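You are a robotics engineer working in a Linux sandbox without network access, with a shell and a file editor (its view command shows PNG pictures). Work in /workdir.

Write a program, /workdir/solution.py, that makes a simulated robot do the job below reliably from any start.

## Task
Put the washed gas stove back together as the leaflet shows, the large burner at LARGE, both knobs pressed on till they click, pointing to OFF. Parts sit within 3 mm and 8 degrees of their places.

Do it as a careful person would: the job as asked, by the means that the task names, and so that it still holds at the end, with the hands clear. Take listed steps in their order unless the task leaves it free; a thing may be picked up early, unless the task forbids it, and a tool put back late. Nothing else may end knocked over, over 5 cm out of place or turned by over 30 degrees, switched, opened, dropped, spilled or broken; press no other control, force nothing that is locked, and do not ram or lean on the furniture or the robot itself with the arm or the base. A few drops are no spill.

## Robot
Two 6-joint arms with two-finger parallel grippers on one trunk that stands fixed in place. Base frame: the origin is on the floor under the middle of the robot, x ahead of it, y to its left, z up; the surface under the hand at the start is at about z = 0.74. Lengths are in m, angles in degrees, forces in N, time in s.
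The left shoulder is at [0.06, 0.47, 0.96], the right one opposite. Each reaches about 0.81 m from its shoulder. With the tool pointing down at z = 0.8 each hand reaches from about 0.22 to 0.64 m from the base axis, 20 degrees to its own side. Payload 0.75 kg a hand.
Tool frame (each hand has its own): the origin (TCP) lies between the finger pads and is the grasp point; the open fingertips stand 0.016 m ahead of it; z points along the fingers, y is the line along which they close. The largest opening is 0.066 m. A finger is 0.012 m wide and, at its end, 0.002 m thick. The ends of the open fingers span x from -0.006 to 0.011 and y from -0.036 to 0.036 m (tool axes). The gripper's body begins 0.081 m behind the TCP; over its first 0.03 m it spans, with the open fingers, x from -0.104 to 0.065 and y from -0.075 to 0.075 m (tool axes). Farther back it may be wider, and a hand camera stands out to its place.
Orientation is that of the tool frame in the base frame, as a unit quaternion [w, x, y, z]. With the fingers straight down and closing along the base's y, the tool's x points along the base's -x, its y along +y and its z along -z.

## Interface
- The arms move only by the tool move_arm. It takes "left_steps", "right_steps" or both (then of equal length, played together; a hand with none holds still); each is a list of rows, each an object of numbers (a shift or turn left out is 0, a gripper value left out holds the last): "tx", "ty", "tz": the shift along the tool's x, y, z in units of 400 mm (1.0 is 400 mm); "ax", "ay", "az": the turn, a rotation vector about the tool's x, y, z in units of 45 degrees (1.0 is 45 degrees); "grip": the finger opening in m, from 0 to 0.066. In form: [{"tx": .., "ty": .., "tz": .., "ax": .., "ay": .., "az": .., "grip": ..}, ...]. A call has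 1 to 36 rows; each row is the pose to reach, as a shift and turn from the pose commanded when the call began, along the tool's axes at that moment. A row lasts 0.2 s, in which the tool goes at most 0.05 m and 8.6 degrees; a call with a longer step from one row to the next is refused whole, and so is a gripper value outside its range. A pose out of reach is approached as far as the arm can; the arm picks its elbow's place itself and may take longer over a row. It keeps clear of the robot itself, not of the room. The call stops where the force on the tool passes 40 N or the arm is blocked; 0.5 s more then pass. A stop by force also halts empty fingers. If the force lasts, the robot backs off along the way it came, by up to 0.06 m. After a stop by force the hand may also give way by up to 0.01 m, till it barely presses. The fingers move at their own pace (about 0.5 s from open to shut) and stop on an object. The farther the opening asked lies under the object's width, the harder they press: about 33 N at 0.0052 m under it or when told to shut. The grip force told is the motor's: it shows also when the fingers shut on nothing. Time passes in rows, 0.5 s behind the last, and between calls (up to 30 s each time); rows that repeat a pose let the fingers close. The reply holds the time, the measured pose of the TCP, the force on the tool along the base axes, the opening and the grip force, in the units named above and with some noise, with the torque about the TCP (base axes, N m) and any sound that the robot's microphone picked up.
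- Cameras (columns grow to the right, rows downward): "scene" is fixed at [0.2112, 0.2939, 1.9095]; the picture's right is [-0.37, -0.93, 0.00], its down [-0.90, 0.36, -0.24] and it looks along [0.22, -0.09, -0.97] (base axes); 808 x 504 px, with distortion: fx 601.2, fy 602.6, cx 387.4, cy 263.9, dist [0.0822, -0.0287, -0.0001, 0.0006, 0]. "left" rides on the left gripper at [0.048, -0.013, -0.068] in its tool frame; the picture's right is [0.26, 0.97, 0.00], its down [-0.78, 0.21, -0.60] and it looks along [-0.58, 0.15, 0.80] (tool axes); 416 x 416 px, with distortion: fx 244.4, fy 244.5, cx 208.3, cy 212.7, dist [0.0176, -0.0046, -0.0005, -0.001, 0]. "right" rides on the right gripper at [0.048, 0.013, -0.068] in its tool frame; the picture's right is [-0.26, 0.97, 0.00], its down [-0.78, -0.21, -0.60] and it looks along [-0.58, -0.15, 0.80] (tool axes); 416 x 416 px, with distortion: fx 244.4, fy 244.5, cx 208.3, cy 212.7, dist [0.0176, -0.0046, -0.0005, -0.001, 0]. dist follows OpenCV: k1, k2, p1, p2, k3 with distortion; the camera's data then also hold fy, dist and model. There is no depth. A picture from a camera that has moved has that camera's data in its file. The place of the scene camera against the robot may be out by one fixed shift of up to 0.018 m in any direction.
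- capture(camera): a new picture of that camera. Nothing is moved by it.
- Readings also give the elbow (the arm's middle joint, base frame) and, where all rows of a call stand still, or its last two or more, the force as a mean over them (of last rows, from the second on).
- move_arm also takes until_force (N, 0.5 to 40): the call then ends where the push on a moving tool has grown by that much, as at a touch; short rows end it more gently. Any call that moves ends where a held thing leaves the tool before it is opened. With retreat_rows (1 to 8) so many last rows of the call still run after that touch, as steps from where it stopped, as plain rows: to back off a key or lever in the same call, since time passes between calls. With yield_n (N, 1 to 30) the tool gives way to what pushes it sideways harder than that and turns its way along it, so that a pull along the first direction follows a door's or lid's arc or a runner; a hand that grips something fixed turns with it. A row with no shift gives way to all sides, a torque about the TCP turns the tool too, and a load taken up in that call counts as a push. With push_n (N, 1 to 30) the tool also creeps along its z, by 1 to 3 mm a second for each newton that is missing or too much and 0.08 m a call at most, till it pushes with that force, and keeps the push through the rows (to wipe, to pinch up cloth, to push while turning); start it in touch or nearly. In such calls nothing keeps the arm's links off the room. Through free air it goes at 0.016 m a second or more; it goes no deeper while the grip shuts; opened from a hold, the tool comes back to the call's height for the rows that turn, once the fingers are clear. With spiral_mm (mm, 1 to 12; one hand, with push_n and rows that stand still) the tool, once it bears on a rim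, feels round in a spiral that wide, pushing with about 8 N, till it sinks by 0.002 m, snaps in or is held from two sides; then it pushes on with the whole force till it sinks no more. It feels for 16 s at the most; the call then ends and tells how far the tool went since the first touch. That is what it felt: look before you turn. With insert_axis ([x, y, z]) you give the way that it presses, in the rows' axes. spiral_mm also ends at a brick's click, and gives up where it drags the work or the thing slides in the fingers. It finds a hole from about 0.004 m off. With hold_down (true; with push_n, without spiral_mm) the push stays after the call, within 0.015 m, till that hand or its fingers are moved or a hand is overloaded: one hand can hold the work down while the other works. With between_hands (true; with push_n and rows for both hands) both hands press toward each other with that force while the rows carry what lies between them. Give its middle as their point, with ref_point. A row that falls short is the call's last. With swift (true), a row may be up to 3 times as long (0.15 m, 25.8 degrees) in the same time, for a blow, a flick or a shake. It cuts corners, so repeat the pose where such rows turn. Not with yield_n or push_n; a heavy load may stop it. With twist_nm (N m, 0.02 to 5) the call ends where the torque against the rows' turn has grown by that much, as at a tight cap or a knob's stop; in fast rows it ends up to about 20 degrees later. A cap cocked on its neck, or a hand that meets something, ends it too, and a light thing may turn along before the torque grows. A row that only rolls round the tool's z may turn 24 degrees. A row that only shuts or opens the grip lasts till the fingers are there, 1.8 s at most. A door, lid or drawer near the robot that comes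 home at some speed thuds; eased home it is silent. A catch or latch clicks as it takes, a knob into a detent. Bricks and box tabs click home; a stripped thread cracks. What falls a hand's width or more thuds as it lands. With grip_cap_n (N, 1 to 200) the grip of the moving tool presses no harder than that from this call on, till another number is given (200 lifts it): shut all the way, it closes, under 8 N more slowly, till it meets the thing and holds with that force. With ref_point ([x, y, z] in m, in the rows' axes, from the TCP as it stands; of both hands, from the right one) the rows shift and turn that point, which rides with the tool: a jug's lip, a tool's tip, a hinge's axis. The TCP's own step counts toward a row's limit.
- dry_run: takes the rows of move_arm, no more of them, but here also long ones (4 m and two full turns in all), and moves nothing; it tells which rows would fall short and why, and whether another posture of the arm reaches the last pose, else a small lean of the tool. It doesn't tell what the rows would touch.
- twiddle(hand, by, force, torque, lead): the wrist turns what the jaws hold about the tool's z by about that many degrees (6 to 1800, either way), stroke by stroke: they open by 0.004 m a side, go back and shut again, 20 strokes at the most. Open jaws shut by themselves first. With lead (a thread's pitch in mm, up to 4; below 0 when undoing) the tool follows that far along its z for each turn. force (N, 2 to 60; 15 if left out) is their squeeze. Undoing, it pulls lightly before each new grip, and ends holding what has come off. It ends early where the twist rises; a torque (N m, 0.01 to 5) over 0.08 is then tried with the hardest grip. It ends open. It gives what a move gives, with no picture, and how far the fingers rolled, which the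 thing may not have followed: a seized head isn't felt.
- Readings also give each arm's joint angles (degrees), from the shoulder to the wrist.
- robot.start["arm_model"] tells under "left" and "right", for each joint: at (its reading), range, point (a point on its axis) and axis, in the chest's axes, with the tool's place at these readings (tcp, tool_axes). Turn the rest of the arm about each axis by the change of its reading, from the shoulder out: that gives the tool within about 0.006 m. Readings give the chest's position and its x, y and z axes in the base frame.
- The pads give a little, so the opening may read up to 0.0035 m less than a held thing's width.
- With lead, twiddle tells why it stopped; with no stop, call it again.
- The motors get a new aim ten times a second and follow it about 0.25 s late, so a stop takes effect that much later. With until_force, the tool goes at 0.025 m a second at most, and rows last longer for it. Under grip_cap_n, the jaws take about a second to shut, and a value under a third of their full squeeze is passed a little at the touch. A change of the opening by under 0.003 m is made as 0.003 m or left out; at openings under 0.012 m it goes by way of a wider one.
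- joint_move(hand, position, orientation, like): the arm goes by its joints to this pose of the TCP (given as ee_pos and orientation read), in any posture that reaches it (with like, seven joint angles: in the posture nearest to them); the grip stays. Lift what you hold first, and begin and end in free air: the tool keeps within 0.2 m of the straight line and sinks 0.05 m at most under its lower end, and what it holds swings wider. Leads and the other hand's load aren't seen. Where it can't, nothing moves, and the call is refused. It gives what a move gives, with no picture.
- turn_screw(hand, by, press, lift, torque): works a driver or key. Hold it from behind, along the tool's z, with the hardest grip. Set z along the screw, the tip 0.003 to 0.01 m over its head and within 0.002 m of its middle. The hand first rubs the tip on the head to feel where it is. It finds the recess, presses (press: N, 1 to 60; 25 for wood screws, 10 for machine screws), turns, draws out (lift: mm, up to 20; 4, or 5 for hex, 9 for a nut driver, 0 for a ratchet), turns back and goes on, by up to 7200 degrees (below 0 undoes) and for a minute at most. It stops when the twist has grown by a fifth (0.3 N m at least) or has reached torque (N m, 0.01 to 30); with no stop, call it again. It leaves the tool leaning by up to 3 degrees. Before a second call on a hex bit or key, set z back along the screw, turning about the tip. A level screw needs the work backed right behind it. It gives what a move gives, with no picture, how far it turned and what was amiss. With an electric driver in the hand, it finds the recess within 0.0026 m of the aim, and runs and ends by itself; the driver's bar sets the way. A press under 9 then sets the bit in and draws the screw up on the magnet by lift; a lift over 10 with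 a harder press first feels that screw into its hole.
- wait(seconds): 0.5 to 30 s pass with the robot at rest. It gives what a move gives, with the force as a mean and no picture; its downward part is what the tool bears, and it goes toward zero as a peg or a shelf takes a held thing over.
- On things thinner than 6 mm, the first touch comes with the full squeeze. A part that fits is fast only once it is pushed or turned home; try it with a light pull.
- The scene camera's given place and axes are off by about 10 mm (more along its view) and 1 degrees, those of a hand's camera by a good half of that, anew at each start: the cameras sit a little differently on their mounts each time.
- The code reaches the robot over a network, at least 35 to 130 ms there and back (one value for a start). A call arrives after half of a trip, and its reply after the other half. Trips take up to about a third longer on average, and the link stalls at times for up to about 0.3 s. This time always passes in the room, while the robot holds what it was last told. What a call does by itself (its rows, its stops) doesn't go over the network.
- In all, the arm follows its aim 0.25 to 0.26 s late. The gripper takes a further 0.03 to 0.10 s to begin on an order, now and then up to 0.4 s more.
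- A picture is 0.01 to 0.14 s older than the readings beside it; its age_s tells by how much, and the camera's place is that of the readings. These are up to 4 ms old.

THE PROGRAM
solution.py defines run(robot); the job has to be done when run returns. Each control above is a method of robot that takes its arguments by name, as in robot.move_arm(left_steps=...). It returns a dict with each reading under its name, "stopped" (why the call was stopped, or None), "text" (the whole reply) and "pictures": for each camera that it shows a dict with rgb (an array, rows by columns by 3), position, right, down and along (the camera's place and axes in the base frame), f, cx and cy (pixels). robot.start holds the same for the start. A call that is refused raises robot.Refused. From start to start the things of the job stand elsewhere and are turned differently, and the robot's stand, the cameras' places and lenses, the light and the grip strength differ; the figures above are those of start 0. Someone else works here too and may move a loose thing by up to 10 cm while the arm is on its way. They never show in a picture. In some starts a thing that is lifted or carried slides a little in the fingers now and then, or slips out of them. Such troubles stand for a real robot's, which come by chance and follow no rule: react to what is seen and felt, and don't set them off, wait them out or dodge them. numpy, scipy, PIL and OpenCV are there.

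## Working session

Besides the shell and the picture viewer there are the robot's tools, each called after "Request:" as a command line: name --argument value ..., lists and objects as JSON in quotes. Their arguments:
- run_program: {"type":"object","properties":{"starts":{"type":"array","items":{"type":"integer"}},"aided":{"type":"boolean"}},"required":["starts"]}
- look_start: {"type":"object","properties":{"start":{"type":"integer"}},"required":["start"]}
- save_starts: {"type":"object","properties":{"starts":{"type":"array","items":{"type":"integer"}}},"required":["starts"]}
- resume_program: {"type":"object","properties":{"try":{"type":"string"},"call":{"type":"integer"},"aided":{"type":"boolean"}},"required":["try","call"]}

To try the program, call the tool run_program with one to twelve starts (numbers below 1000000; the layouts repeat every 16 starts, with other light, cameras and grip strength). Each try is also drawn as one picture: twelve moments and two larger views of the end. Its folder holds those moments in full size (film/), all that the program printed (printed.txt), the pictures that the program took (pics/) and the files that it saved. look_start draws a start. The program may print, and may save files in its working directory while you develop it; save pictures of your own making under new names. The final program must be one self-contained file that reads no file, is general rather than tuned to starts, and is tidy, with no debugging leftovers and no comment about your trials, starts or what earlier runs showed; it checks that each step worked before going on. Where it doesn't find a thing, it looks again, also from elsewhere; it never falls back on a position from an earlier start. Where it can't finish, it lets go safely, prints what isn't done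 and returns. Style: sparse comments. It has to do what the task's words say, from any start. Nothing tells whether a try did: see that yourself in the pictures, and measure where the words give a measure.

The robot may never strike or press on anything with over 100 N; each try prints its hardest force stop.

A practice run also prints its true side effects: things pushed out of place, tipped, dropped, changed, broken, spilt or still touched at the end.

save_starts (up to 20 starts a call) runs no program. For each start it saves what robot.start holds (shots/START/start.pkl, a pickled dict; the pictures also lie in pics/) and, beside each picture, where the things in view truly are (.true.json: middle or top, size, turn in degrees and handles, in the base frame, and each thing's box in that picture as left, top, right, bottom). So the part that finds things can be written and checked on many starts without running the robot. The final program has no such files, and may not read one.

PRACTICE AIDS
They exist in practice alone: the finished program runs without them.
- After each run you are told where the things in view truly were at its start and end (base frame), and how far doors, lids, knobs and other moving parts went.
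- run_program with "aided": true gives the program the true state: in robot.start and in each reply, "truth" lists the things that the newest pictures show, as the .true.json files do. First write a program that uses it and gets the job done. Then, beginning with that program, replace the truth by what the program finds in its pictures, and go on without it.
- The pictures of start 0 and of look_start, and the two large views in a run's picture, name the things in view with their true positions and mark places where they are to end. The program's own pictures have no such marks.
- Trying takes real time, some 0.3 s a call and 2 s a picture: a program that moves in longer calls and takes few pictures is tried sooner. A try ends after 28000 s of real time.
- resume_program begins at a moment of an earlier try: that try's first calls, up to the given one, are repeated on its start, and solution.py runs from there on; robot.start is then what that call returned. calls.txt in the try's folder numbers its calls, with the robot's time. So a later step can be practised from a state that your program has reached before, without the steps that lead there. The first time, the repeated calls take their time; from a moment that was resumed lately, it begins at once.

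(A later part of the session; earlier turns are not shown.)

```bash
cd /workdir; cat src/c_arm.py src/d_plan.py
```

```text
# ---------------------------------------------------------------- arms

UPPER, FORE, HAND = np.hypot(0.3, 0.05955), 0.3, 0.2
BEND = np.arctan2(0.05955, 0.3) / DEG
WRIST_TO_TOOL = ry(-90) @ pointing(0, 0)
RANGE = np.array([(-110, 110), (-60, 68.5), (24, 150), (-110, 110), (14, 120), (-168, 168)])
# For each joint, the least turn that it follows, and how far it gives for each N m, in degrees.
STICKY = np.array([0.2, 0.35, 0.35, 0, 0, 0.7])
SOFTNESS = np.array([0.2, 0.21, 0.6, 1.0, 0.7, 1.0])
PAD = np.array([2.5, 0, 11]) * MM


def frames(q):
    """Origin and axes of the shoulder, elbow, wrist and tool, from the shoulder."""
    waist = rz(q[0])
    elbow = waist @ ry(q[1] + BEND)[:, 2] * UPPER
    forearm = waist @ ry(q[1] + q[2] - 90) @ rx(q[3])
    wrist = elbow + forearm[:, 0] * FORE
    tool = forearm @ ry(q[4]) @ rx(q[5]) @ WRIST_TO_TOOL
    return pose(waist), pose(forearm, elbow), pose(forearm, wrist), pose(tool, wrist + tool[:, 2] * HAND)


def strains(q, heading):
    """For each joint, the terms by which it stops off its command: fixed, weight, friction, and local."""
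    waist, elbow, wrist, tool = frames(q)
    pitch = waist[:3, 1]
    levers = [(0 * UP, UP), (3.4 * elbow[:3, 3] + 0.9 * wrist[:3, 3], pitch), ((tool - elbow)[:3, 3], pitch),
              (tool[:3, 2], wrist[:3, 0]), (tool[:3, 2], wrist[:3, 1]), (tool[:3, 0], tool[:3, 2])]
    load = np.array([np.cross(UP, lever) @ axis for lever, axis in levers])
    return np.c_[np.ones(6), load, -heading * (1 + 0.55 * np.abs(load) * (np.arange(6) == 1)), np.ones(6)]


def hand_points(side, opening):
    """Points on the outside of a hand, in its tool frame: fingers first."""
    w = opening / MM / 2
    fingers = [(x, s * (w + 2 + 19.6 * f), 16 - 46 * f) for s in (1, -1) for f in (0, 0.25, 0.5, 0.8, 1.2, 1.7)
               for x in (-2.2 - 16 * f, 7.8 + 9.4 * f)]
    camera = grid((46, 64), (-15 * side - 9, -15 * side + 9), (-86, -70))
    body = grid((-28, 28), (-75, -38, 0, 38, 75), (-81, -111))
    back = np.vstack([grid((-104,), (-21, 21), (-96, -125)), grid((-35, 35), (-35, 35), (-150, -200, -235))])
    return np.vstack([fingers, camera, body, back]) * MM


class Arm:
    """One arm. Poses are true ones, as far as the joint offsets have been calibrated."""

    def __init__(self, robot, name):
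        self.robot, self.name, self.side = robot, name, 1 if name == "left" else -1
        self.shoulder = np.array([0.06, 0.47 * self.side, 0.96])
        self.offsets, self.hold, self.clicked = np.zeros(6), None, False
        # The weights of strains() in degrees, learnt on the way, and their covariance.
        self.give = np.array([(0, 0, 0.3, 0), (0.29, 0.9, 0.44, 0), (0.25, 0.77, 0.42, 0),
                              (0.1, -0.1, 0.05, 0), (0, 0.15, 0.1, 0), (-0.05, -1.1, 0.25, 0)])
        self.doubt = np.array([np.diag([0.01, 0.02, f, 0]) for f in (0.015, 0.01, 0.015, 0.005, 0.005, 0.01)])
        self.take(robot.start)
        self.command = self.read
        self.mount = inv(self.read) @ Picture(robot.start["pictures"][name]).T

    def forward(self, q):
        return shift(*self.shoulder) @ frames(q)[3]

    def inverse(self, T):
        w = T[:3, 3] - HAND * T[:3, 2] - self.shoulder
        d = min(np.linalg.norm(w), UPPER + FORE - 1e-6)
        bend = np.arccos((d * d - UPPER ** 2 - FORE ** 2) / (2 * UPPER * FORE))
        rise = np.arctan2(np.hypot(w[0], w[1]), w[2]) - np.arctan2(FORE * np.sin(bend), UPPER + FORE * np.cos(bend))
        q = np.array([np.arctan2(w[1], w[0]), rise, bend]) / DEG + [0, -BEND, BEND]
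        W = (rz(q[0]) @ ry(q[1] + q[2] - 90)).T @ T[:3, :3] @ WRIST_TO_TOOL.T
        wrist = np.arctan2(W[1, 0], -W[2, 0]), np.arccos(np.clip(W[0, 0], -1, 1)), np.arctan2(W[0, 1], W[0, 2])
        return np.r_[q, np.array(wrist) / DEG]

    def slack(self, T):
        """Degrees that the joint nearest to its limit has to spare."""
        q = self.inverse(T) - self.offsets
        return min((q - RANGE[:, 0]).min(), (RANGE[:, 1] - q).min())

    def take(self, reply):
        w, *xyz = reply[self.name + "_orientation"]
        self.read = pose(Rotation.from_quat([*xyz, w]).as_matrix(), reply[self.name + "_ee_pos"])
        self.opening = reply[self.name + "_gripper_width"]
        self.force = np.array(reply[self.name + "_contact_force"])
        self.clicked |= any(sound in str(reply.get("heard")) for sound in ("snap", "click"))
        self.reply = reply

    @property
    def q(self):
        return self.inverse(self.read) + self.offsets

    @property
    def pose(self):
        return self.forward(self.q)

    @property
    def holding(self):
        width = self.hold.part.kind.width if self.hold else np.inf
        return max(width - 4.5 * MM, 0.8 * MM) < self.opening < width + 3 * MM

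    def look(self):
        """A new picture and where its camera stands."""
        return Picture(self.robot.capture(camera=self.name)["pictures"][self.name]), self.pose @ self.mount

    def fingers(self):
        return finger_model(self.opening), inv(self.mount)

    def call(self, control, **arguments):
        try:
            self.take(getattr(self.robot, control)(**arguments))
        except self.robot.Refused as refusal:
            raise Miss("the %s arm refused a move: %s" % (self.name, refusal))

    def send(self, commands, grip=None):
        """Plays commanded poses, with rows put in where a step would be too long."""
        rows, last = [], self.command
        for T in commands:
            step = inv(last) @ T
            n = int(max(np.linalg.norm(step[:3, 3]) / 0.047, np.linalg.norm(rotvec(step[:3, :3])) / (8.2 * DEG))) + 1
            rows += [between(last, T, (k + 1) / n) for k in range(n)]
            last = T
        while rows:
            part, rows, steps = rows[:36], rows[36:], []
            for T in part:
                D = inv(self.command) @ T
                values = np.r_[D[:3, 3] / 0.4, rotvec(D[:3, :3]) / (45 * DEG)]
                steps.append(dict(zip(("tx", "ty", "tz", "ax", "ay", "az"), map(float, values))))
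                if grip is not None:
                    steps[-1]["grip"] = float(grip)
            self.call("move_arm", **{self.name + "_steps": steps})
            self.command = part[-1]
            if self.reply["stopped"] or "out of reach" in self.reply["text"]:
                self.command = self.read
                raise Miss("the %s arm was stopped: %s" % (self.name, self.reply["stopped"] or "out of reach"))

    def aim(self, q, heading=0):
        """The command under which the joints stop at q when they come the way of `heading`."""
        reading = np.clip(q - self.offsets, *(RANGE + [-8, 8]).T)
        return self.forward(reading - (strains(q, heading) * self.give).sum(1))

    def jump(self, T):
        """Goes to T by the robot's own joint move, which also fixes the commanded pose."""
        T = self.aim(self.inverse(T))
        *xyz, w = map(float, Rotation.from_matrix(T[:3, :3]).as_quat())
        self.call("joint_move", hand=self.name, position=[float(v) for v in T[:3, 3]], orientation=[w, *xyz])
        self.command = T

    def learn(self, q, heading, run):
        """Kalman update from where the joints stopped short of q, after turning one way by `run`."""
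        error, terms = self.q - q, strains(q, heading)
        for j in np.flatnonzero((np.abs(run) >= 1.4 * STICKY) & (np.abs(error) < 1.5)):
            h, P = terms[j], self.doubt[j]
            gain = P @ h / (h @ P @ h + (0.08, 0.13, 0.18, 0.2, 0.22, 0.2)[j] ** 2)
            self.give[j] += gain * error[j]
            self.doubt[j] = P - np.outer(gain, h @ P)

    def follow(self, path, grip=None, touching=False):
        """Runs through joint angles, each joint led by its friction, and relaxes at the end."""
        rows, last, run = [], self.q, np.zeros(6)
        kept = np.exp(-np.abs(path[-1] - last).max() / 40)
        self.give[:, 3] *= kept
        self.doubt[:, 3] *= kept
        self.doubt[:, :, 3] *= kept
        self.doubt[:, 3, 3] += (1 - kept ** 2) * np.array([0.06, 0.12, 0.18, 0.2, 0.2, 0.12]) ** 2 + 0.0005
        for q in path:
            heading = np.clip((q - last) * len(path) / 0.03, -1, 1)
            run = (run * (run * heading > 0) + q - last) * (np.abs(heading) == 1)
            rows.append(self.aim(q, heading))
            last = q
        self.send(rows + [rows[-1]] * 2 + [self.aim(last)], grip)
        if not touching:
            self.learn(last, heading, run)

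    def line(self, A, B, step):
        n = int(max(np.linalg.norm((B - A)[:3, 3]) / step, np.linalg.norm(rotvec(A[:3, :3].T @ B[:3, :3])) / DEG / 4)) + 1
        return [self.inverse(between(A, B, (k + 1) / n)) for k in range(n)]

    def points(self):
        """The outside of the hand and of what it holds."""
        points = hand_points(self.side, 0.066)
        if self.hold:
            a = np.arange(0, 2 * np.pi, np.pi / 6)
            rim = np.c_[np.cos(a), np.sin(a), 0 * a] * self.hold.part.kind.radius
            points = np.vstack([points, apply(self.hold.T, rim)])
        return points

    def carrying(self, T):
        """The tool's pose with the held part at T. Where reach is short, the part keeps some of its lean."""
        for share in (1, 0.5, 0):
            tool = T @ inv(pose(between(self.hold.nominal, self.hold.T, share)[:3, :3], self.hold.T[:3, 3]))
            if self.slack(tool) > -4:
                break
        return tool

    def raised(self, T, floor):
        return shift(z=max(0.0, floor - apply(T, self.points())[:, 2].min())) @ T

    def travel(self, T, floor, grip=None):
        """Rises, crosses to T with everything above the height `floor`, and sinks to T."""
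        start, points = self.pose, self.points()
        A, B = self.raised(start, floor), self.raised(T, floor)
        path = self.line(start, A, 0.012) if A[2, 3] > start[2, 3] + 2 * MM else []
        qa, qb = self.inverse(A), self.inverse(B)
        n = int(max(np.abs(qb - qa).max() / 4.5, np.linalg.norm((B - A)[:3, 3]) / 0.022)) + 2
        for f in np.arange(1, n + 1) / n:
            q = qa + (qb - qa) * f * f * (3 - 2 * f)
            X = apply(self.forward(q), points)
            lowest = X[X[:, 2].argmin()]
            q[1] -= max(0.0, floor - lowest[2]) / np.linalg.norm((lowest - self.shoulder)[:2]) / DEG
            path.append(q)
        self.follow(path + (self.line(B, T, 0.012) if B[2, 3] > T[2, 3] + 0.1 * MM else []), grip)

    def rise(self, height):
        self.steer(shift(z=height) @ self.pose, PAD, tries=1, touching=True)

    def joints_for(self, T, point):
        """Joint angles that bring `point` of the tool to its place in T; tiny turns of sticky joints are left out."""
        now, q, goal = self.q, self.inverse(T), apply(T, point)
        free = np.abs(q - now) >= STICKY
        free[1] |= abs(goal - apply(self.pose, point))[2] > 1.8 * MM
        q = np.where(free, q, now)

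        def misfit(q):
            here = self.forward(q)
            return np.r_[apply(here, point) - goal, rotvec(here[:3, :3] @ T[:3, :3].T)] / spread(0.2, 0.2, 1, 0.7, 0.7, 0.7)

        for _ in range(2):
            r = misfit(q)
            J = np.stack([misfit(q + 0.01 * e) - r for e in np.eye(6)[free]], 1) * 100
            q[free] -= np.linalg.solve(J.T @ J + 0.1 * np.eye(free.sum()), J.T @ r)
        return q

    def steer(self, T, point, within=1.2 * MM, tries=2, touching=False):
        """Goes a short way, and again until the readings put `point` within reach of its place."""
        for attempt in range(tries):
            off = apply(self.pose, point) - apply(T, point)
            if attempt and np.hypot(*off[:2]) < within and abs(off[2]) < max(1.5 * within, 1.4 * MM):
                return
            start, q = self.q, self.joints_for(T, point)
            path = self.line(self.pose, self.forward(q), 0.006)
            for k, row in enumerate(path):
                row[[0, 3, 5]] = (start + (q - start) * (k + 1) / len(path))[[0, 3, 5]]
            self.follow(path, touching=touching)

    def feel(self, T, point, radius, turns=4):
        """Goes a short way while the wrist leads the fingertips round a widening spiral."""
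        start, q, f = self.q, self.joints_for(T, point), np.linspace(0, 1, 8 * turns + 1)[1:]
        path = start + np.outer(f, q - start)
        swing = np.minimum(np.minimum(1.3 * f, 8 * (1 - f)), 1) * radius / HAND / DEG * np.exp(2j * np.pi * turns * f)
        path[:, 3] += swing.real / np.sin(q[4] * DEG)
        path[:, 4] += swing.imag
        self.follow(path, touching=True)

    def push(self, force):
        """Loads the joints where they stand, so that the pads press with about this force."""
        q = self.q
        tip = apply(self.forward(q), PAD)
        torque = np.array([apply(self.forward(q + 0.01 * e), PAD) - tip for e in np.eye(6)]) @ force / (0.01 * DEG)
        self.send([self.aim(q + SOFTNESS * torque, np.clip(torque, -1, 1))] * 3)

    def relax(self):
        self.follow([self.q], touching=True)

    def grip(self, opening):
        self.send([self.command] * 3, opening)

# ---------------------------------------------------------------- the bench and the ways across it

TILTS = (0, 10, 18, 24, 30, 35, 40, 45, 50, 54, 57)
Leg = namedtuple("Leg", "cost part arm grip end")
NO_WAY = Leg(np.inf, None, None, None, None)


class Part:
    def __init__(self, kind, T):
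        self.kind, self.T = kind, T
        # How far the part ended from where it was seen in the fingers, when last let go on its seat.
        self.bias = np.zeros(3)

    @property
    def on_stove(self):
        return self.T[2, 3] > BOARD_Z + DECK / 2


def grip_pose(grip, tilt):
    """The tool in the frame of the part that it holds."""
    tips, azimuth, lean = grip
    R = rx(lean) @ pointing(azimuth, tilt)
    return pose(R, tips + UP * (5 * np.cos(tilt * DEG) + 7 * np.sin(tilt * DEG)) * MM - R @ PAD)


def cheapest(*legs):
    return min(legs, key=lambda leg: leg.cost)


class Bench:
    """Where the stove, the loose parts and the parts fitted on each side are."""

    def __init__(self, stove, large):
        self.stove, self.large, self.body = stove, large, stove_model(large)
        self.loose, self.fitted = [], {1: [], -1: []}

    def parts(self, skip=()):
        return [p for p in self.loose + self.fitted[1] + self.fitted[-1] if p not in skip]

    def lacking(self, kind):
        return sum(step.count(kind) for step in STEPS) - sum(p.kind is kind for p in self.parts())

    def due(self, side):
        """The kinds of part that come next on one side."""
        return (STEPS + [()])[len(self.fitted[side])]

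    def scenery(self, view, skip=()):
        things = [(self.body, self.stove), (TABLE, self.stove)] + [(p.kind.body, p.T) for p in self.parts(skip)]
        return [(body, view @ T) for body, T in things]

    def seat(self, kind, side):
        x = SPINDLE_X if kind is KNOB else JET_X
        return self.stove @ pose(rz(45 if kind is SUPPORT else 0), (x * MM, side * BURNER_Y * MM, kind.seat))

    def guide(self, kind, side):
        """The seat of a part, drawn toward the fitted part that guides it."""
        seat = self.seat(kind, side)
        for p in self.fitted[side]:
            if kind in RINGS and p.kind in BASES or kind in CAPS and p.kind in RINGS or (kind, p.kind) == (SUPPORT, PAN):
                seat[:2, 3] += 0.6 * (p.T - seat)[:2, 3]
        return seat

    def sits(self, part, side, within):
        kind, off = part.kind, inv(self.seat(part.kind, side)) @ part.T
        turned = abs(wrap(yaw_of(off), kind.period)) if kind.period else 0
        return np.linalg.norm(off[:2, 3]) < within and abs(off[2, 3]) < 2.6 * MM and max(lean_of(off), turned) < 5

    def ceiling(self, skip=()):
        """A height at which a hand clears everything on the bench."""
        return max([self.stove[2, 3] + 0.017] + [p.T[2, 3] + p.kind.height for p in self.parts(skip)]) + 0.022

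    def room(self, X, skip=(), deck=True):
        """How near the points X come to anything but the board."""
        S = apply(inv(self.stove), X) / MM
        gaps = [np.maximum(X[:, 0] - 0.19, X[:, 2] - 0.84),
                np.maximum(0.78 * (LEAFLET_X - S[:, 0]) + 0.62 * (S[:, 2] + DECK / MM), np.abs(S[:, 1]) - 215) * MM]
        if deck:
            gaps.append((np.abs(S) - [HALF_DEPTH + 8, HALF_WIDTH, 0] + np.minimum(S, 0) * [0, 0, 2]).max(1) * MM)
        for x, radius in ((JET_X, 14), (SPINDLE_X, 11)):
            gaps.append(np.maximum(np.hypot(S[:, 0] - x, np.abs(S[:, 1]) - BURNER_Y) - radius, S[:, 2] - 17) * MM)
        for p in self.parts(skip):
            d = X - p.T[:3, 3]
            gaps.append(np.maximum(np.hypot(d[:, 0], d[:, 1]) - p.kind.radius, d[:, 2] - p.kind.height))
        return min(g.min() for g in gaps)

    def stance(self, arm, part, T, grip):
        """The best of the equal ways to hold a part at T by `grip`: (cost, turn about its axis)."""
        kind, wrist, best = part.kind, apply(grip, [0, 0, -HAND]), (np.inf, 0)
        if np.linalg.norm(T[:2, 3] - arm.shoulder[:2]) - np.linalg.norm(wrist[:2]) > UPPER + FORE + 0.02:
            return best
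        points = hand_points(arm.side, kind.opening)
        skip = [part] + [p for p in self.parts() if np.linalg.norm((p.T - T)[:2, 3]) < (0.06 if p.kind is PAN else 0.012)]
        on_stove = T[2, 3] > BOARD_Z + DECK / 2
        seated = on_stove and min(np.linalg.norm((self.seat(kind, s) - T)[:2, 3]) for s in (1, -1)) < 0.012
        foot, lift = kind.foot(T), shift(z=max(0.03, self.ceiling([part]) - T[2, 3]))
        for turn in np.arange(0, 360, kind.period or 10):
            tool = T @ pose(rz(turn)) @ grip
            slack = arm.slack(tool)
            if slack > 0:
                slack = min(slack, arm.slack(lift @ tool))
            if slack > 0:
                X = apply(tool, points)
                room = min(X[24:, 2].min() - BOARD_Z - DECK * on_stove, self.room(X[24 * seated:], skip, not on_stove))
                if room > 3 * MM and X[:24, 2].min() > foot - 1.5 * MM:
                    q = arm.inverse(tool)
                    cost = 12 / (slack + 3) + 0.01 / min(room, 0.03) + (q[3] / 90) ** 2 + (q[5] / 200) ** 2
                    best = min(best, (cost, turn))
        return best

    def holds(self, arms, part, T, tilts):
        """All ways to hold a part at T, best first."""
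        legs = [Leg(self.stance(arm, part, T, grip)[0] + ((tilt - 18) / 25) ** 2, part, arm, grip, T)
                for arm in arms for tilt in tilts for grip in (grip_pose(g, tilt) for g in part.kind.grips)]
        return sorted((leg for leg in legs if leg.cost < np.inf), key=lambda leg: leg.cost)

    def extend(self, holds, T):
        """The best of some holds if the part is to be held at T as well."""
        best = NO_WAY
        for leg in holds:
            if leg.cost < best.cost:
                best = cheapest(best, leg._replace(cost=leg.cost + self.stance(leg.arm, leg.part, T, leg.grip)[0]))
        return best

    def free_spots(self, part):
        """Poses in which a part can be put down on the board, each with a cost for being hemmed in."""
        r, period = part.kind.radius, part.kind.period
        step = 0.04 if part.kind is SUPPORT else max(0.015, 0.06 - r)
        for x, y in grid(np.arange(-0.29 + r, 0.1, step), np.arange(-0.43 + r, 0.43 - r, step)):
            T = self.stove @ shift(x, y, -DECK)
            gap = self.room(T[None, :3, 3], [part]) - r
            if gap > 0.008 and x < -HALF_DEPTH * MM or gap > 0.04:
                for turn in np.arange(0, period or 1, 30):
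                    yield 0.015 / min(gap, 0.03), T @ pose(rz(turn))

    def plan(self, arms, part, goal):
        """The next leg of a part: to its goal, or to a place where it can be taken in a better way."""
        last = self.holds(arms, part, goal, TILTS[2:])
        best = self.extend(last, part.T)
        if best.cost > 6 and last:
            first = self.holds(arms, part, part.T, TILTS)
            for cost, T in self.free_spots(part):
                cost += self.extend(last[:4], T).cost
                if cost + 1 < best.cost:
                    leg = self.extend(first, T)
                    best = cheapest(best, leg._replace(cost=cost + leg.cost, end=T))
        return best

    def righting(self, arms, part):
        """A leg that turns a fallen part onto its foot, or as far as the hand can; it ends with a pose of the tool."""
        kind, best = part.kind.proper, NO_WAY
        spots = [(cost + np.linalg.norm((apply(inv(self.stove), T[:3, 3])[:2] + [0.18, 0]) / [0.04, 0.3]) ** 2, T)
                 for cost, T in self.free_spots(part)]
        spots.sort(key=lambda spot: spot[0])

        def release(leg, tilt):
            tool = pose(pointing(0, tilt)) @ shift(*-PAD)
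            held = tool @ inv(leg.grip) @ part.kind.lie
            lean, foot = lean_of(held), kind.foot(held)
            drop = max(0.0, 8 * MM + foot - apply(tool, hand_points(leg.arm.side, 0.066))[:, 2].min())
            cost = (lean / 15) ** 2 + drop / (5 * MM) if lean < kind.steady else 30 + lean / 3 + drop / MM
            return leg.cost + cost, shift(z=drop - foot) @ tool

        for leg in self.holds(arms, part, part.T, TILTS):
            effort, tool = min((release(leg, tilt) for tilt in range(-60, 46, 5)), key=lambda way: way[0])
            for cost, T in spots:
                if effort + cost < best.cost:
                    more, turn = self.stance(leg.arm, part, T, tool)
                    best = cheapest(best, leg._replace(cost=effort + cost + more, end=T @ pose(rz(turn)) @ tool))
        return best

    def make_room(self, arms, part, goal):
        """A leg that clears a place between the arms for a part that has to change hands."""
        best = NO_WAY
        for other in sorted(self.loose, key=lambda p: abs(p.T[1, 3] + 0.03)):
            if other is part or best.arm:
                continue
            self.loose.remove(other)
            then = self.plan(arms, part, goal)
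            self.loose.append(other)
            first = self.holds(arms, other, other.T, TILTS)[:6] if then.arm else []
            for cost, T in self.free_spots(other) if first else ():
                if min(np.linalg.norm((T - U)[:2, 3]) for U in (then.end, part.T, other.T)) > 0.15:
                    leg = self.extend(first, T)
                    best = cheapest(best, leg._replace(cost=cost + leg.cost, end=T))
        return best
```

```bash
cd /workdir; sed -n 1,300p src/e_job.py
```

```text
# ---------------------------------------------------------------- the job

# Views of the stove for calibration: turn from the straight way, tilt, distance.
VIEWS = ((0, 8, 0.31), (-28, 0, 0.26), (28, 4, 0.27), (0, 26, 0.31), (10, -8, 0.21), (-14, 16, 0.23))
# Places on the board, in the stove's frame, that each hand looks at when a part is not found.
LOOKOUTS = ((-0.2, 0.09), (-0.2, 0.33), (0.03, 0.33), (-0.22, 0.2))


class Track:
    """How the bench lies off its place as one arm sees it near a seat: x moves it about that seat."""

    def __init__(self, centre):
        self.centre, self.x, self.fresh = centre, np.zeros(6), True
        self.mean, self.cov = np.zeros(6), np.diag(spread(3, 3, 2, 0.3, 0.3, 0.4) ** 2)

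    def at(self, x):
        return self.centre @ nudge(x) @ inv(self.centre)

    @property
    def error(self):
        return self.at(self.x)

    def update(self, x, cov):
        self.x, self.mean[:3], self.fresh = x, x[:3], False
        self.cov[:3, :3] = cov[:3, :3] + np.diag(np.array([0.5, 0.5, 0.4]) * MM) ** 2


class Hold:
    """How a part sits in the fingers: x moves it about the pads, as far as they let it."""

    def __init__(self, part, grip, tool, seen):
        self.part, self.grip, self.origin, self.x, self.match = part, grip, tool, np.zeros(6), 0.8
        self.nominal = shift(*(inv(tool) @ seen - inv(grip))[:3, 3] * [part.kind is not PAN, 0, 1]) @ inv(grip)
        self.pads = pose(pointing(0, 180 - lean_of(grip)).T, PAD)
        self.sigma = spread(*{PAN: (1, 0.4, 1.5, 3, 3, 2), SUPPORT: (2, 0.4, 2, 1.5, 4, 1)}.get(
            part.kind, (2, 0.4, 2, 1.5, 4, 1 if part.kind.period else 0)))

    def at(self, x):
        return self.pads @ nudge(x) @ inv(self.pads) @ self.nominal

    @property
    def T(self):
        return self.at(self.x)


class Job:
    def __init__(self, robot):
        self.robot, self.arms = robot, [Arm(robot, "left"), Arm(robot, "right")]
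        self.bench = self.eye = self.first_picture = self.first_guess = self.out = self.last_held = None
        self.views, self.dropped = [], set()

    # ------------------------------------------------------------ getting ready

    @staticmethod
    def rest_pose(arm):
        return pose(pointing(90 * arm.side, 0), arm.shoulder + [0, 0.28 * arm.side, 0.03])

    def park(self):
        if self.out:
            self.out.travel(self.rest_pose(self.out), self.bench.ceiling() + 0.02 if self.bench else 0.93)
            self.out = None

    def use(self, arm):
        if self.out is not arm:
            self.park()
        self.out = arm

    def scene_picture(self):
        return Picture(self.robot.capture(camera="scene")["pictures"]["scene"])

    def find_fingers(self, arm):
        """Corrects the hand camera's place on the hand by the fingers that it sees."""
        pic = arm.look()[0]
        body, T = arm.fingers()
        steps = np.arange(-14, 14.1, 1.4) * MM
        T = T @ scan(pic, [(body, T)], 0, grid(steps, steps, steps), blur=2.5)
        T, fit = fit_body(pic, body, T, [], spread(10, 10, 10, 0.3, 0.3, 0.3), (10, 6, 4, 3))
        if fit.match[0] > 0.5:
            arm.mount = inv(T)

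    def stove_lookouts(self):
        """Pictures that may show the stove, each with its camera's pose and the fingers in it."""
        pic = self.scene_picture()
        yield pic, pic.T, []
        for arm in self.arms:
            for azimuth in np.multiply((25, 45, 10), -arm.side):
                self.use(arm)
                arm.travel(pose(pointing(azimuth, 10), arm.shoulder + rz(azimuth) @ [0.28, 0, 0.12]), 0.93)
                yield *arm.look(), [arm.fingers()]

    def start_up(self):
        for arm in self.arms:
            arm.jump(shift(z=0.02) @ arm.pose)
            arm.travel(self.rest_pose(arm), 0.93, 0.066)
        for view in self.stove_lookouts():
            match, stove, large = find_stove(*view)
            if match > 0.3:
                break
        else:
            raise Miss("the stove was not found")
        self.first_guess = pose(rz(yaw_of(stove)), (*stove[:2, 3], BOARD_Z + DECK))
        self.bench = Bench(self.first_guess, large)
        for arm in self.arms:
            self.calibrate(arm)
        self.park()
        pic = self.first_picture = self.scene_picture()
        fit = fit_stove(pic, self.bench.body, inv(pic.T) @ self.bench.stove, [], 60)
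        self.eye = self.bench.stove @ inv(fit.scene[0][1]) if fit.match[0] > 0.3 else pic.T

    def look_at(self, arm, target, distance, turn=0, tilts=range(-5, 45, 5), aside=15):
        """Points the hand camera at `target`, as steeply as it can; `aside` degrees keep it clear of the fingers."""
        way = (target - arm.shoulder) * [1, 1, 0]
        for back in np.arange(30) * 0.01:
            for tilt in tilts:
                T = pose(pointing(np.arctan2(way[1], way[0]) / DEG + turn, tilt))
                T[:3, 3] = target - apply(T @ arm.mount, rx(aside)[:, 2] * distance)
                T[2, 3] = max(T[2, 3], 0.91, self.bench.ceiling() + 0.03)
                T[:3, 3] += (back if arm.inverse(T)[2] > 90 else -back) * way / np.linalg.norm(way)
                if arm.slack(T) >= 8:
                    self.use(arm)
                    arm.travel(T, max(0.89, self.bench.ceiling()), 0.066)
                    return True
        return False

    def calibrate(self, arm):
        """Looks at the stove from several postures and finds the offsets of the arm's joints."""
        for turn, tilt, distance in VIEWS:
            if not self.look_at(arm, apply(self.bench.stove, [-0.03, 0.06 * arm.side, 0]), distance, turn, [tilt], 0):
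                continue
            if not any(a is arm for a, *_ in self.views):
                self.find_fingers(arm)
            pic, camera = arm.look()
            fit = fit_stove(pic, self.bench.body, inv(camera) @ self.bench.stove, [arm.fingers()], 54)
            if fit.match[0] > 0.5 and fit.seen[0] > 100:
                self.views.append((arm, arm.inverse(arm.read), fit.scene[0][1], fit.cov))
                self.solve_offsets()
        if sum(a is arm for a, *_ in self.views) < 2:
            raise Miss("the %s hand could not make out the stove" % arm.name)

    def solve_offsets(self):
        play = np.diag(spread(1, 1, 1, 0.3, 0.3, 0.3) ** 2)
        weights = [np.linalg.cholesky(np.linalg.inv(cov + play)).T for *_, cov in self.views]
        prior = np.r_[np.full(12, 2.5), 0.02, 0.02, 1.0]

        def stove_at(x):
            return self.first_guess @ pose(rz(x[14]), (x[12], x[13], 0))

        def misfit(u):
            x = u * prior
            out = [u]
            for (arm, q, T, _), W in zip(self.views, weights):
                camera = arm.forward(q + x[:12].reshape(2, 6)[self.arms.index(arm)]) @ arm.mount
                out.append(W @ twist(inv(camera @ T) @ stove_at(x)))
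            return np.concatenate(out)

        x = least_squares(misfit, np.zeros(15), loss="soft_l1", f_scale=2).x * prior
        self.arms[0].offsets, self.arms[1].offsets = x[:6], x[6:12]
        self.bench.stove = stove_at(x)

    # ------------------------------------------------------------ finding the parts

    def lookouts(self):
        """Pictures of the board, each with its camera's pose and the fingers in it."""
        self.park()
        yield self.scene_picture(), self.eye, []
        for arm in self.arms:
            for x, y in LOOKOUTS:
                if self.look_at(arm, apply(self.bench.stove, [x, y * arm.side, -DECK]), 0.29):
                    yield *arm.look(), [arm.fingers()]

    def search_round(self, part, overview):
        """Looks for a part round the place where it was last held: on its seat, then where the overview has changed."""
        bench, kind, found = self.bench, part.kind.proper, []
        place = apply(inv(bench.stove), part.T[:3, 3]) * [1, 1, 0]
        target, side = apply(bench.stove, place), 1 if place[1] > 0 else -1
        arm = min(self.arms, key=lambda a: np.linalg.norm(a.shoulder - target))
        if not self.look_at(arm, target, 0.25):
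            return found
        pic, camera = arm.look()
        others = bench.scenery(inv(camera)) + [arm.fingers()]
        if kind in bench.due(side):
            T, fit = home_in_anyhow(pic, kind, inv(camera) @ bench.seat(kind, side), others, kind.radius / MM / 5, (0,))
            if fit.match[0] > 0.15 and filled(pic, kind, T, others) > 0.8:
                return [(2.0, kind, kind.grounded(camera @ T))]
        steps = np.arange(-2, 3) * 0.03
        for x, y, _ in place + grid(steps, steps, [0]):
            start = inv(camera) @ bench.stove @ shift(x, y, -DECK * (abs(x) > HALF_DEPTH * MM or abs(y) > HALF_WIDTH * MM))
            tries = [(shape, *home_in(pic, shape, start, others, 15, spread(4, 4, 1.5, 0.5, 0.5, 8)),
                      0.1 * (shape is not kind)) for shape in [kind] + kind.falls]
            for shape, T, fit, doubt in tries + [(kind, *home_in_askew(pic, kind, start, others, 15), 0.1)]:
                score, T = fit.match[0] + filled(pic, shape, T, others) - doubt, shape.grounded(camera @ T)
                room = bench.room(apply(T, [UP * kind.height / 2]), deck=False)
                new = changed(self.first_picture, overview, kind, inv(self.eye) @ T)
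                if new and score > 1.0 and fit.seen[0] > 10 and room > 0.3 * kind.radius:
                    found.append((score + 0.1, kind, T))
        return found

    def survey(self):
        """Finds the loose parts afresh, and goes on looking while one is in doubt."""
        bench, found, trail = self.bench, [], self.last_held
        bench.loose = []
        wanted = {kind: bench.lacking(kind) for kind in KINDS if bench.lacking(kind)}

        def best():
            return [f for kind, count in wanted.items() for f in [f for f in distinct(found) if f[1] is kind][:count]]

        def complete():
            return sum(score > 1.25 for score, _, _ in best()) == sum(wanted.values())

        for pic, camera, fingers in self.lookouts():
            stove, table, *rest = bench.scenery(inv(camera))
            shapes = [shape for kind in wanted for shape in [kind] + kind.falls * (kind in self.dropped)]
            found += find_parts(pic, camera, [stove] + rest + fingers, table, shapes)
            if trail and not complete():
                found, trail = found + self.search_round(trail, pic), None
            if complete():
                break
        bench.loose = [Part(kind, T) for _, kind, T in best()]

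    # ------------------------------------------------------------ taking a part

    def sight(self, arm, part, across):
        """Gives the pose of a lying part as the hand camera sees it, and notes its place."""
        (pic, camera), kind, leans = arm.look(), part.kind, lean_of(part.T) > 1
        others = self.bench.scenery(inv(camera), [part]) + [arm.fingers()]
        turns = turns_about(UP, np.arange(-20, 21, 10) if kind.period and across > 8 else (0,))
        T, fit = home_in(pic, kind, inv(camera) @ part.T, others, across, spread(4, 4, 3, 1 + 3 * leans, 1 + 3 * leans, 6),
                         (-4, 0, 4) if across > 8 else (-2.5, 0, 2.5), turns)
        if fit.match[0] < 0.25 and (fit.match[0] < 0.15 or filled(pic, kind, T, others) < 0.93):
            T, fit = home_in_askew(pic, kind, inv(camera) @ kind.grounded(part.T), others, across)
            if fit.match[0] < 0.4 and (fit.match[0] < 0.25 or filled(pic, kind, T, others) < 0.85):
                raise Miss("the %s is not where it was" % kind.name)
        seen = camera @ T if leans else kind.upright(camera @ T)
        part.T = shift(z=(part.T - seen)[2, 3]) @ seen
        return seen

    def hover(self, arm, part, grip, back=0.0):
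        """Brings the open fingers over a part, or `back` short of it; gives the best of the grips equal to `grip`."""
        self.use(arm)
        grip = pose(rz(self.bench.stance(arm, part, part.T, grip)[1])) @ grip
        tool = shift(z=0.05) @ part.T @ grip
        tool[:2, 3] -= back * tool[:2, 2]
        arm.travel(arm.raised(tool, BOARD_Z + 0.075), self.bench.ceiling(), part.kind.opening)
        return grip

    def examine(self, part):
        """Looks from low down whether a part stands upright, leans on something or has fallen over."""
        holds = [leg for tilts in (TILTS[7:], TILTS[:7]) for leg in self.bench.holds(self.arms, part, part.T, tilts)]
        for _, _, arm, grip, _ in holds[:1]:
            self.hover(arm, part, grip, 0.05)
            pic, camera = arm.look()
            others = self.bench.scenery(inv(camera), [part]) + [arm.fingers()]
            part.kind, T = how_it_lies(pic, part.kind.proper, inv(camera) @ part.T, others)
            seen = camera @ T
            part.T = seen if lean_of(seen) > 5 else shift(z=(part.T - seen)[2, 3]) @ level(seen)

    def pick(self, arm, part, grip):
        kind, grip = part.kind, self.hover(arm, part, grip)
        seen = self.sight(arm, part, 10 if part.on_stove else 18)
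        arm.steer(shift(z=0.022) @ seen @ grip, PAD, 1.5 * MM, 2)
        for look in range(5):
            # From just over the ground, a part cannot be told from its shadow.
            if (arm.pose @ arm.mount - seen)[2, 3] > 0.028:
                seen = self.sight(arm, part, 5)
            off = apply(arm.pose, PAD) - apply(seen @ grip, PAD)
            if np.hypot(*off[:2]) < (1.8 + 0.4 * look) * MM and abs(off[2]) < (1 + 0.6 * look) * MM:
                break
            arm.steer(seen @ grip, PAD, 1 * MM, 3, kind is PAN)
        else:
            raise Miss("the fingers did not get round the " + kind.name)
        arm.grip(0.0)
        arm.hold = Hold(part, grip, arm.pose, seen)
        if not arm.holding:
            raise Miss("the fingers did not close on the " + kind.name)
        self.last_held = part
        arm.steer(shift(z=0.03) @ arm.pose, PAD, tries=1)
        self.check_hold(arm)

    def check_hold(self, arm, pic=None, camera=None):
        """Measures how the part sits in the fingers, and searches more widely if it seems to have slid."""
        if pic is None:
            pic, camera = arm.look()
        hold, kind = arm.hold, arm.hold.part.kind
        others = self.bench.scenery(inv(camera), [hold.part]) + [arm.fingers()]

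        def fit_from(start, reaches):
            return Fit(pic, lambda x: [(kind.body, inv(arm.mount) @ hold.at(x))] + others, hold.sigma, 1, reaches, start)

        best = fit_from(hold.x, (6, 4, 3, 2))
        if best.match[0] < hold.match - 0.1:
            for drop, swing in grid((0, -3, -6), (-14, -7, 0, 7, 14)):
                start = hold.x + spread(0, 0, drop, *((swing, 0) if kind is PAN else (0, swing)), 0)
                fit = fit_from(start, (9, 6, 4, 3, 2))
                best = max(best, fit, key=lambda f: f.match[0] - 0.04 * (f is fit))
        if best.match[0] < 0.2:
            raise Miss("the %s is not in the fingers" % kind.name)
        hold.x, hold.match = best.x, best.match[0]

    # ------------------------------------------------------------ fitting a part
```

```bash
cd /workdir; sed -n 300,546p src/e_job.py
```

```text
    def watch(self, arm, part, side, track, free=False):
        """Fits stove, fitted parts and `part` to a new picture; gives the part's pose on the bench."""
        bench, hold, (pic, camera) = self.bench, arm.hold, arm.look()
        stack = [p for p in bench.fitted[side] if (p.kind is KNOB) == (part.kind is KNOB)]
        if free:
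            self.check_hold(arm, pic, camera)

        def shading(p):
            way = (track.centre - camera)[:2, 3]
            return shift(*p.kind.farther * way / np.linalg.norm(way))

        def build(x):
            V = inv(camera) @ track.at(track.mean + x[:6])
            below = [(p.kind.body, V @ shading(p) @ shift(*x[12 + 2 * k:14 + 2 * k]) @ p.T) for k, p in enumerate(stack)]
            rest = bench.scenery(V, stack + [part])
            own = inv(arm.mount) @ hold.at(x[6:12]) if hold else V @ part.T @ nudge(x[6:12])
            own = inv(camera) @ shading(part) @ camera @ own
            return [(part.kind.body, own), rest[0]] + below + rest[1:] + [arm.fingers()]

        sigma = hold.sigma if hold else spread(2, 2, 0.6, 1, 1, 3 if part.kind.period else 0)
        play = [(1.2 if p.kind is PAN else 0.4 if hold else 0.8) * MM for p in stack for _ in "xy"]
        root = np.diag(np.r_[np.zeros(6), sigma, play])
        root[:6, :6] = np.linalg.cholesky(track.cov)
        start = np.r_[track.x - track.mean, hold.x if hold else np.zeros(6), np.zeros(len(play))]
        starts = [start]
        if track.fresh:
            starts += [start + step * MM * axis for axis in np.eye(len(start))[:3] for step in (3.5, -3.5)]
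        fit = max((Fit(pic, build, root, 2 + len(stack), (7, 5, 3, 2), x) for x in starts),
                  key=lambda f: f.match[1:] @ np.sqrt(f.seen[1:]))
        if fit.match[0] < 0.1:
            raise Miss("the %s is not where it should be" % part.kind.name)
        track.update(track.mean + fit.x[:6], fit.cov)
        if hold:
            hold.x = fit.x[6:12]
        else:
            for k, p in enumerate(stack):
                p.T = shift(*fit.x[12 + 2 * k:14 + 2 * k]) @ p.T
        return inv(shading(part) @ track.error) @ camera @ fit.scene[0][1]

    def fit_part(self, arm, part, side):
        """Steers the held part onto its seat and lets go."""
        bench, kind, hold = self.bench, part.kind, arm.hold
        track = Track(bench.seat(kind, side))
        turn = pose(rz(bench.stance(arm, part, track.centre, hold.grip)[1]))
        seat, guide = (shift(*-part.bias) @ T @ turn for T in (track.centre, bench.guide(kind, side)))

        def aim(over, height):
            return arm.carrying(track.error @ over @ shift(z=height)), hold.T[:3, 3]

        def felt():
            return inv(track.error) @ arm.pose @ hold.T

        def watch(over, free=False):
            part.T = self.watch(arm, part, side, track, free)
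            return np.linalg.norm((part.T - over)[:2, 3]), (part.T - over)[2, 3]

        def is_down():
            if kind is PAN:
                pic, camera = arm.look()
                part.T = level(felt())
                return jet_shows(pic, inv(camera) @ track.error @ track.centre) and (part.T - seat)[2, 3] < 5 * MM
            across, height = watch(guide)
            return across < 4.5 * MM and height < min(4 * MM, 0.6 * kind.entry)

        arm.travel(aim(guide, kind.entry + 0.035)[0], bench.ceiling([part]))
        watch(guide, True)
        arm.steer(*aim(guide, kind.entry + 0.016), tries=1)
        watch(guide, True)
        depth = (-3 if kind is KNOB else 0.8) * MM
        for attempt in range(5):
            for _ in range(4):
                arm.steer(*aim(guide, kind.entry + 3.5 * MM))
                if watch(guide, True)[0] < 1.5 * MM:
                    break
            inside = aim(guide, max(kind.entry - 7 * MM, depth))
            if attempt or kind is KNOB:
                arm.feel(*inside, 2.5 * MM)
            else:
                arm.steer(*inside, tries=1, touching=True)
            for more in (0, 2 * MM, 4 * MM):
                if max(depth + 1.4 * MM, 0.5 * MM) < (felt() - seat)[2, 3] < max(kind.entry - 2 * MM, 7.5 * MM):
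                    arm.steer(*aim(guide if kind is KNOB else seat, depth - more), tries=1, touching=True)
            if is_down():
                break
            arm.rise(max(kind.entry - (part.T - seat)[2, 3], 0) + 5 * MM)
        else:
            raise Miss("the %s does not go onto its seat" % kind.name)
        if kind is KNOB:
            self.press(arm)
        for _ in range(4):
            if kind is KNOB or np.linalg.norm((part.T - seat)[:2, 3]) < 1.0 * MM:
                break
            arm.steer(*aim(seat, 1.2 * MM), within=0.6 * MM, tries=3, touching=True)
            is_down()
        self.let_go(arm)
        part.T = level(part.T)
        part.T[2, 3] = seat[2, 3]

    def inspect(self, arm, part, side):
        """Looks down on a part that has been let go, and tells whether it sits on its seat."""
        seat, believed = self.bench.seat(part.kind, side), part.T
        target = apply(self.bench.stove, [(JET_X - 30) * MM, side * BURNER_Y * MM, 0.015])
        self.look_at(arm, seat[:3, 3] if part.kind is KNOB else target, 0.21, aside=0)
        part.T = self.watch(arm, part, side, Track(seat))
        part.bias[:2] = np.clip((part.T - believed)[:2, 3], -3 * MM, 3 * MM)
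        return self.bench.sits(part, side, {PAN: 3, KNOB: 4}.get(part.kind, 2.1) * MM)

    @staticmethod
    def press(arm):
        """Presses the knob ever harder, with no push sideways, till it clicks."""
        arm.clicked, force = False, np.zeros(3)
        for push in range(8, 34, 3):
            force[2] = -push
            arm.push(force)
            if arm.clicked or np.linalg.norm(arm.force) > 32:
                break
            force[:2] += 0.4 * arm.force[:2]
        arm.relax()
        if not arm.clicked:
            height = arm.pose[2, 3]
            arm.rise(6 * MM)
            if arm.pose[2, 3] > height + 3.5 * MM:
                raise Miss("the knob did not click")

    @staticmethod
    def let_go(arm):
        arm.relax()
        opening, arm.hold = arm.hold.part.kind.opening, None
        arm.grip(opening)
        arm.rise(0.025)

    def put_down(self, arm, part, spot):
        spot = spot @ pose(rz(self.bench.stance(arm, part, spot, arm.hold.grip)[1]))
        arm.travel(arm.carrying(shift(z=0.014) @ spot), self.bench.ceiling([part]))
        self.check_hold(arm)
        arm.steer(arm.carrying(shift(z=-0.003) @ spot), arm.hold.T[:3, 3], tries=1, touching=True)
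        part.T = spot
        self.let_go(arm)

    def set_upright(self, arm, part, tool):
        arm.travel(shift(z=0.014) @ tool, self.bench.ceiling([part]))
        arm.steer(tool, PAD, tries=1, touching=True)
        part.T = arm.pose @ arm.hold.T
        self.let_go(arm)
        self.survey()

    # ------------------------------------------------------------ the steps

    def clear_hand(self):
        """Lifts the working hand clear and takes what it still holds back to where it lay."""
        arm = self.out
        if not arm:
            return
        if not arm.holding:
            if arm.hold:
                arm.hold.part.T, arm.hold = arm.pose @ arm.hold.T, None
            arm.grip(min(0.066, arm.opening + 0.018))
        arm.rise(0.04)
        arm.jump(arm.raised(shift(z=0.01) @ arm.pose, self.bench.ceiling()))
        if arm.hold:
            part, origin = arm.hold.part, arm.hold.origin
            arm.travel(shift(z=0.02) @ origin, self.bench.ceiling([part]))
            arm.steer(origin, PAD, tries=1, touching=True)
            part.T = level(origin @ arm.hold.nominal)
            self.let_go(arm)

    def next_leg(self, kind, side):
        bench, goal = self.bench, self.bench.seat(kind, side)
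        parts = [p for p in bench.loose if p.kind.proper is kind]
        if not parts:
            raise Miss("the %s was not found" % kind.name)
        part = max(parts, key=lambda p: (p.on_stove, p.T[1, 3] * side))
        part.T = part.kind.grounded(part.T)
        if kind in self.dropped:
            self.examine(part)
        if part.kind is kind:
            leg = bench.plan(self.arms, part, goal)
            leg = leg if leg.arm else bench.make_room(self.arms, part, goal)
        else:
            leg = bench.righting(self.arms, part)
        if not leg.arm:
            raise Miss("the hands cannot get at the " + kind.name)
        return leg, leg.end is goal

    def recover(self):
        if self.last_held:
            self.dropped.add(self.last_held.kind.proper)
        for _ in range(3):
            try:
                self.clear_hand()
                return self.survey()
            except Miss as miss:
                print("Trying again:", miss)
        raise Miss("the hand did not come clear")

    def do_step(self, kind, side):
        bench, unseen = self.bench, 0
        for attempt in range(12):
            unseen = 0 if any(p.kind is kind for p in bench.loose) else unseen + 1
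            if unseen > 2:
                raise Miss("the %s was not found" % kind.name)
            try:
                (_, part, arm, grip, end), last = self.next_leg(kind, side)
                self.pick(arm, part, grip)
                if part.kind is not part.kind.proper:
                    self.set_upright(arm, part, end)
                elif not last:
                    self.put_down(arm, part, end)
                else:
                    self.fit_part(arm, part, side)
                    if self.inspect(arm, part, side):
                        part.T = shift(z=(end - part.T)[2, 3]) @ level(part.T)
                        bench.loose.remove(part)
                        bench.fitted[side].append(part)
                        self.last_held = None
                        return
            except Miss as miss:
                print("Trying again:", miss)
                if attempt > 1:
                    self.dropped.add(kind)
                self.recover()
        raise Miss("the %s could not be fitted" % kind.name)

    def withdraw(self):
        for _ in range(3):
            try:
                if self.out and self.out.hold:
                    self.clear_hand()
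                return self.park()
            except Miss as miss:
                print("Trying again:", miss)


def run(robot):
    job = Job(robot)
    steps = [(kind, burner) for kinds in STEPS for kind, burner in zip(kinds, ("LARGE", "SMALL"))]
    try:
        job.start_up()
        job.survey()
        while steps:
            kind, burner = steps[0]
            job.do_step(kind, job.bench.large * (1 if burner == "LARGE" else -1))
            steps.pop(0)
    except Miss as miss:
        print("Giving up: %s. Not fitted: %s." % (miss, ", ".join("%s at %s" % (k.name, b) for k, b in steps)))
    job.withdraw()
```

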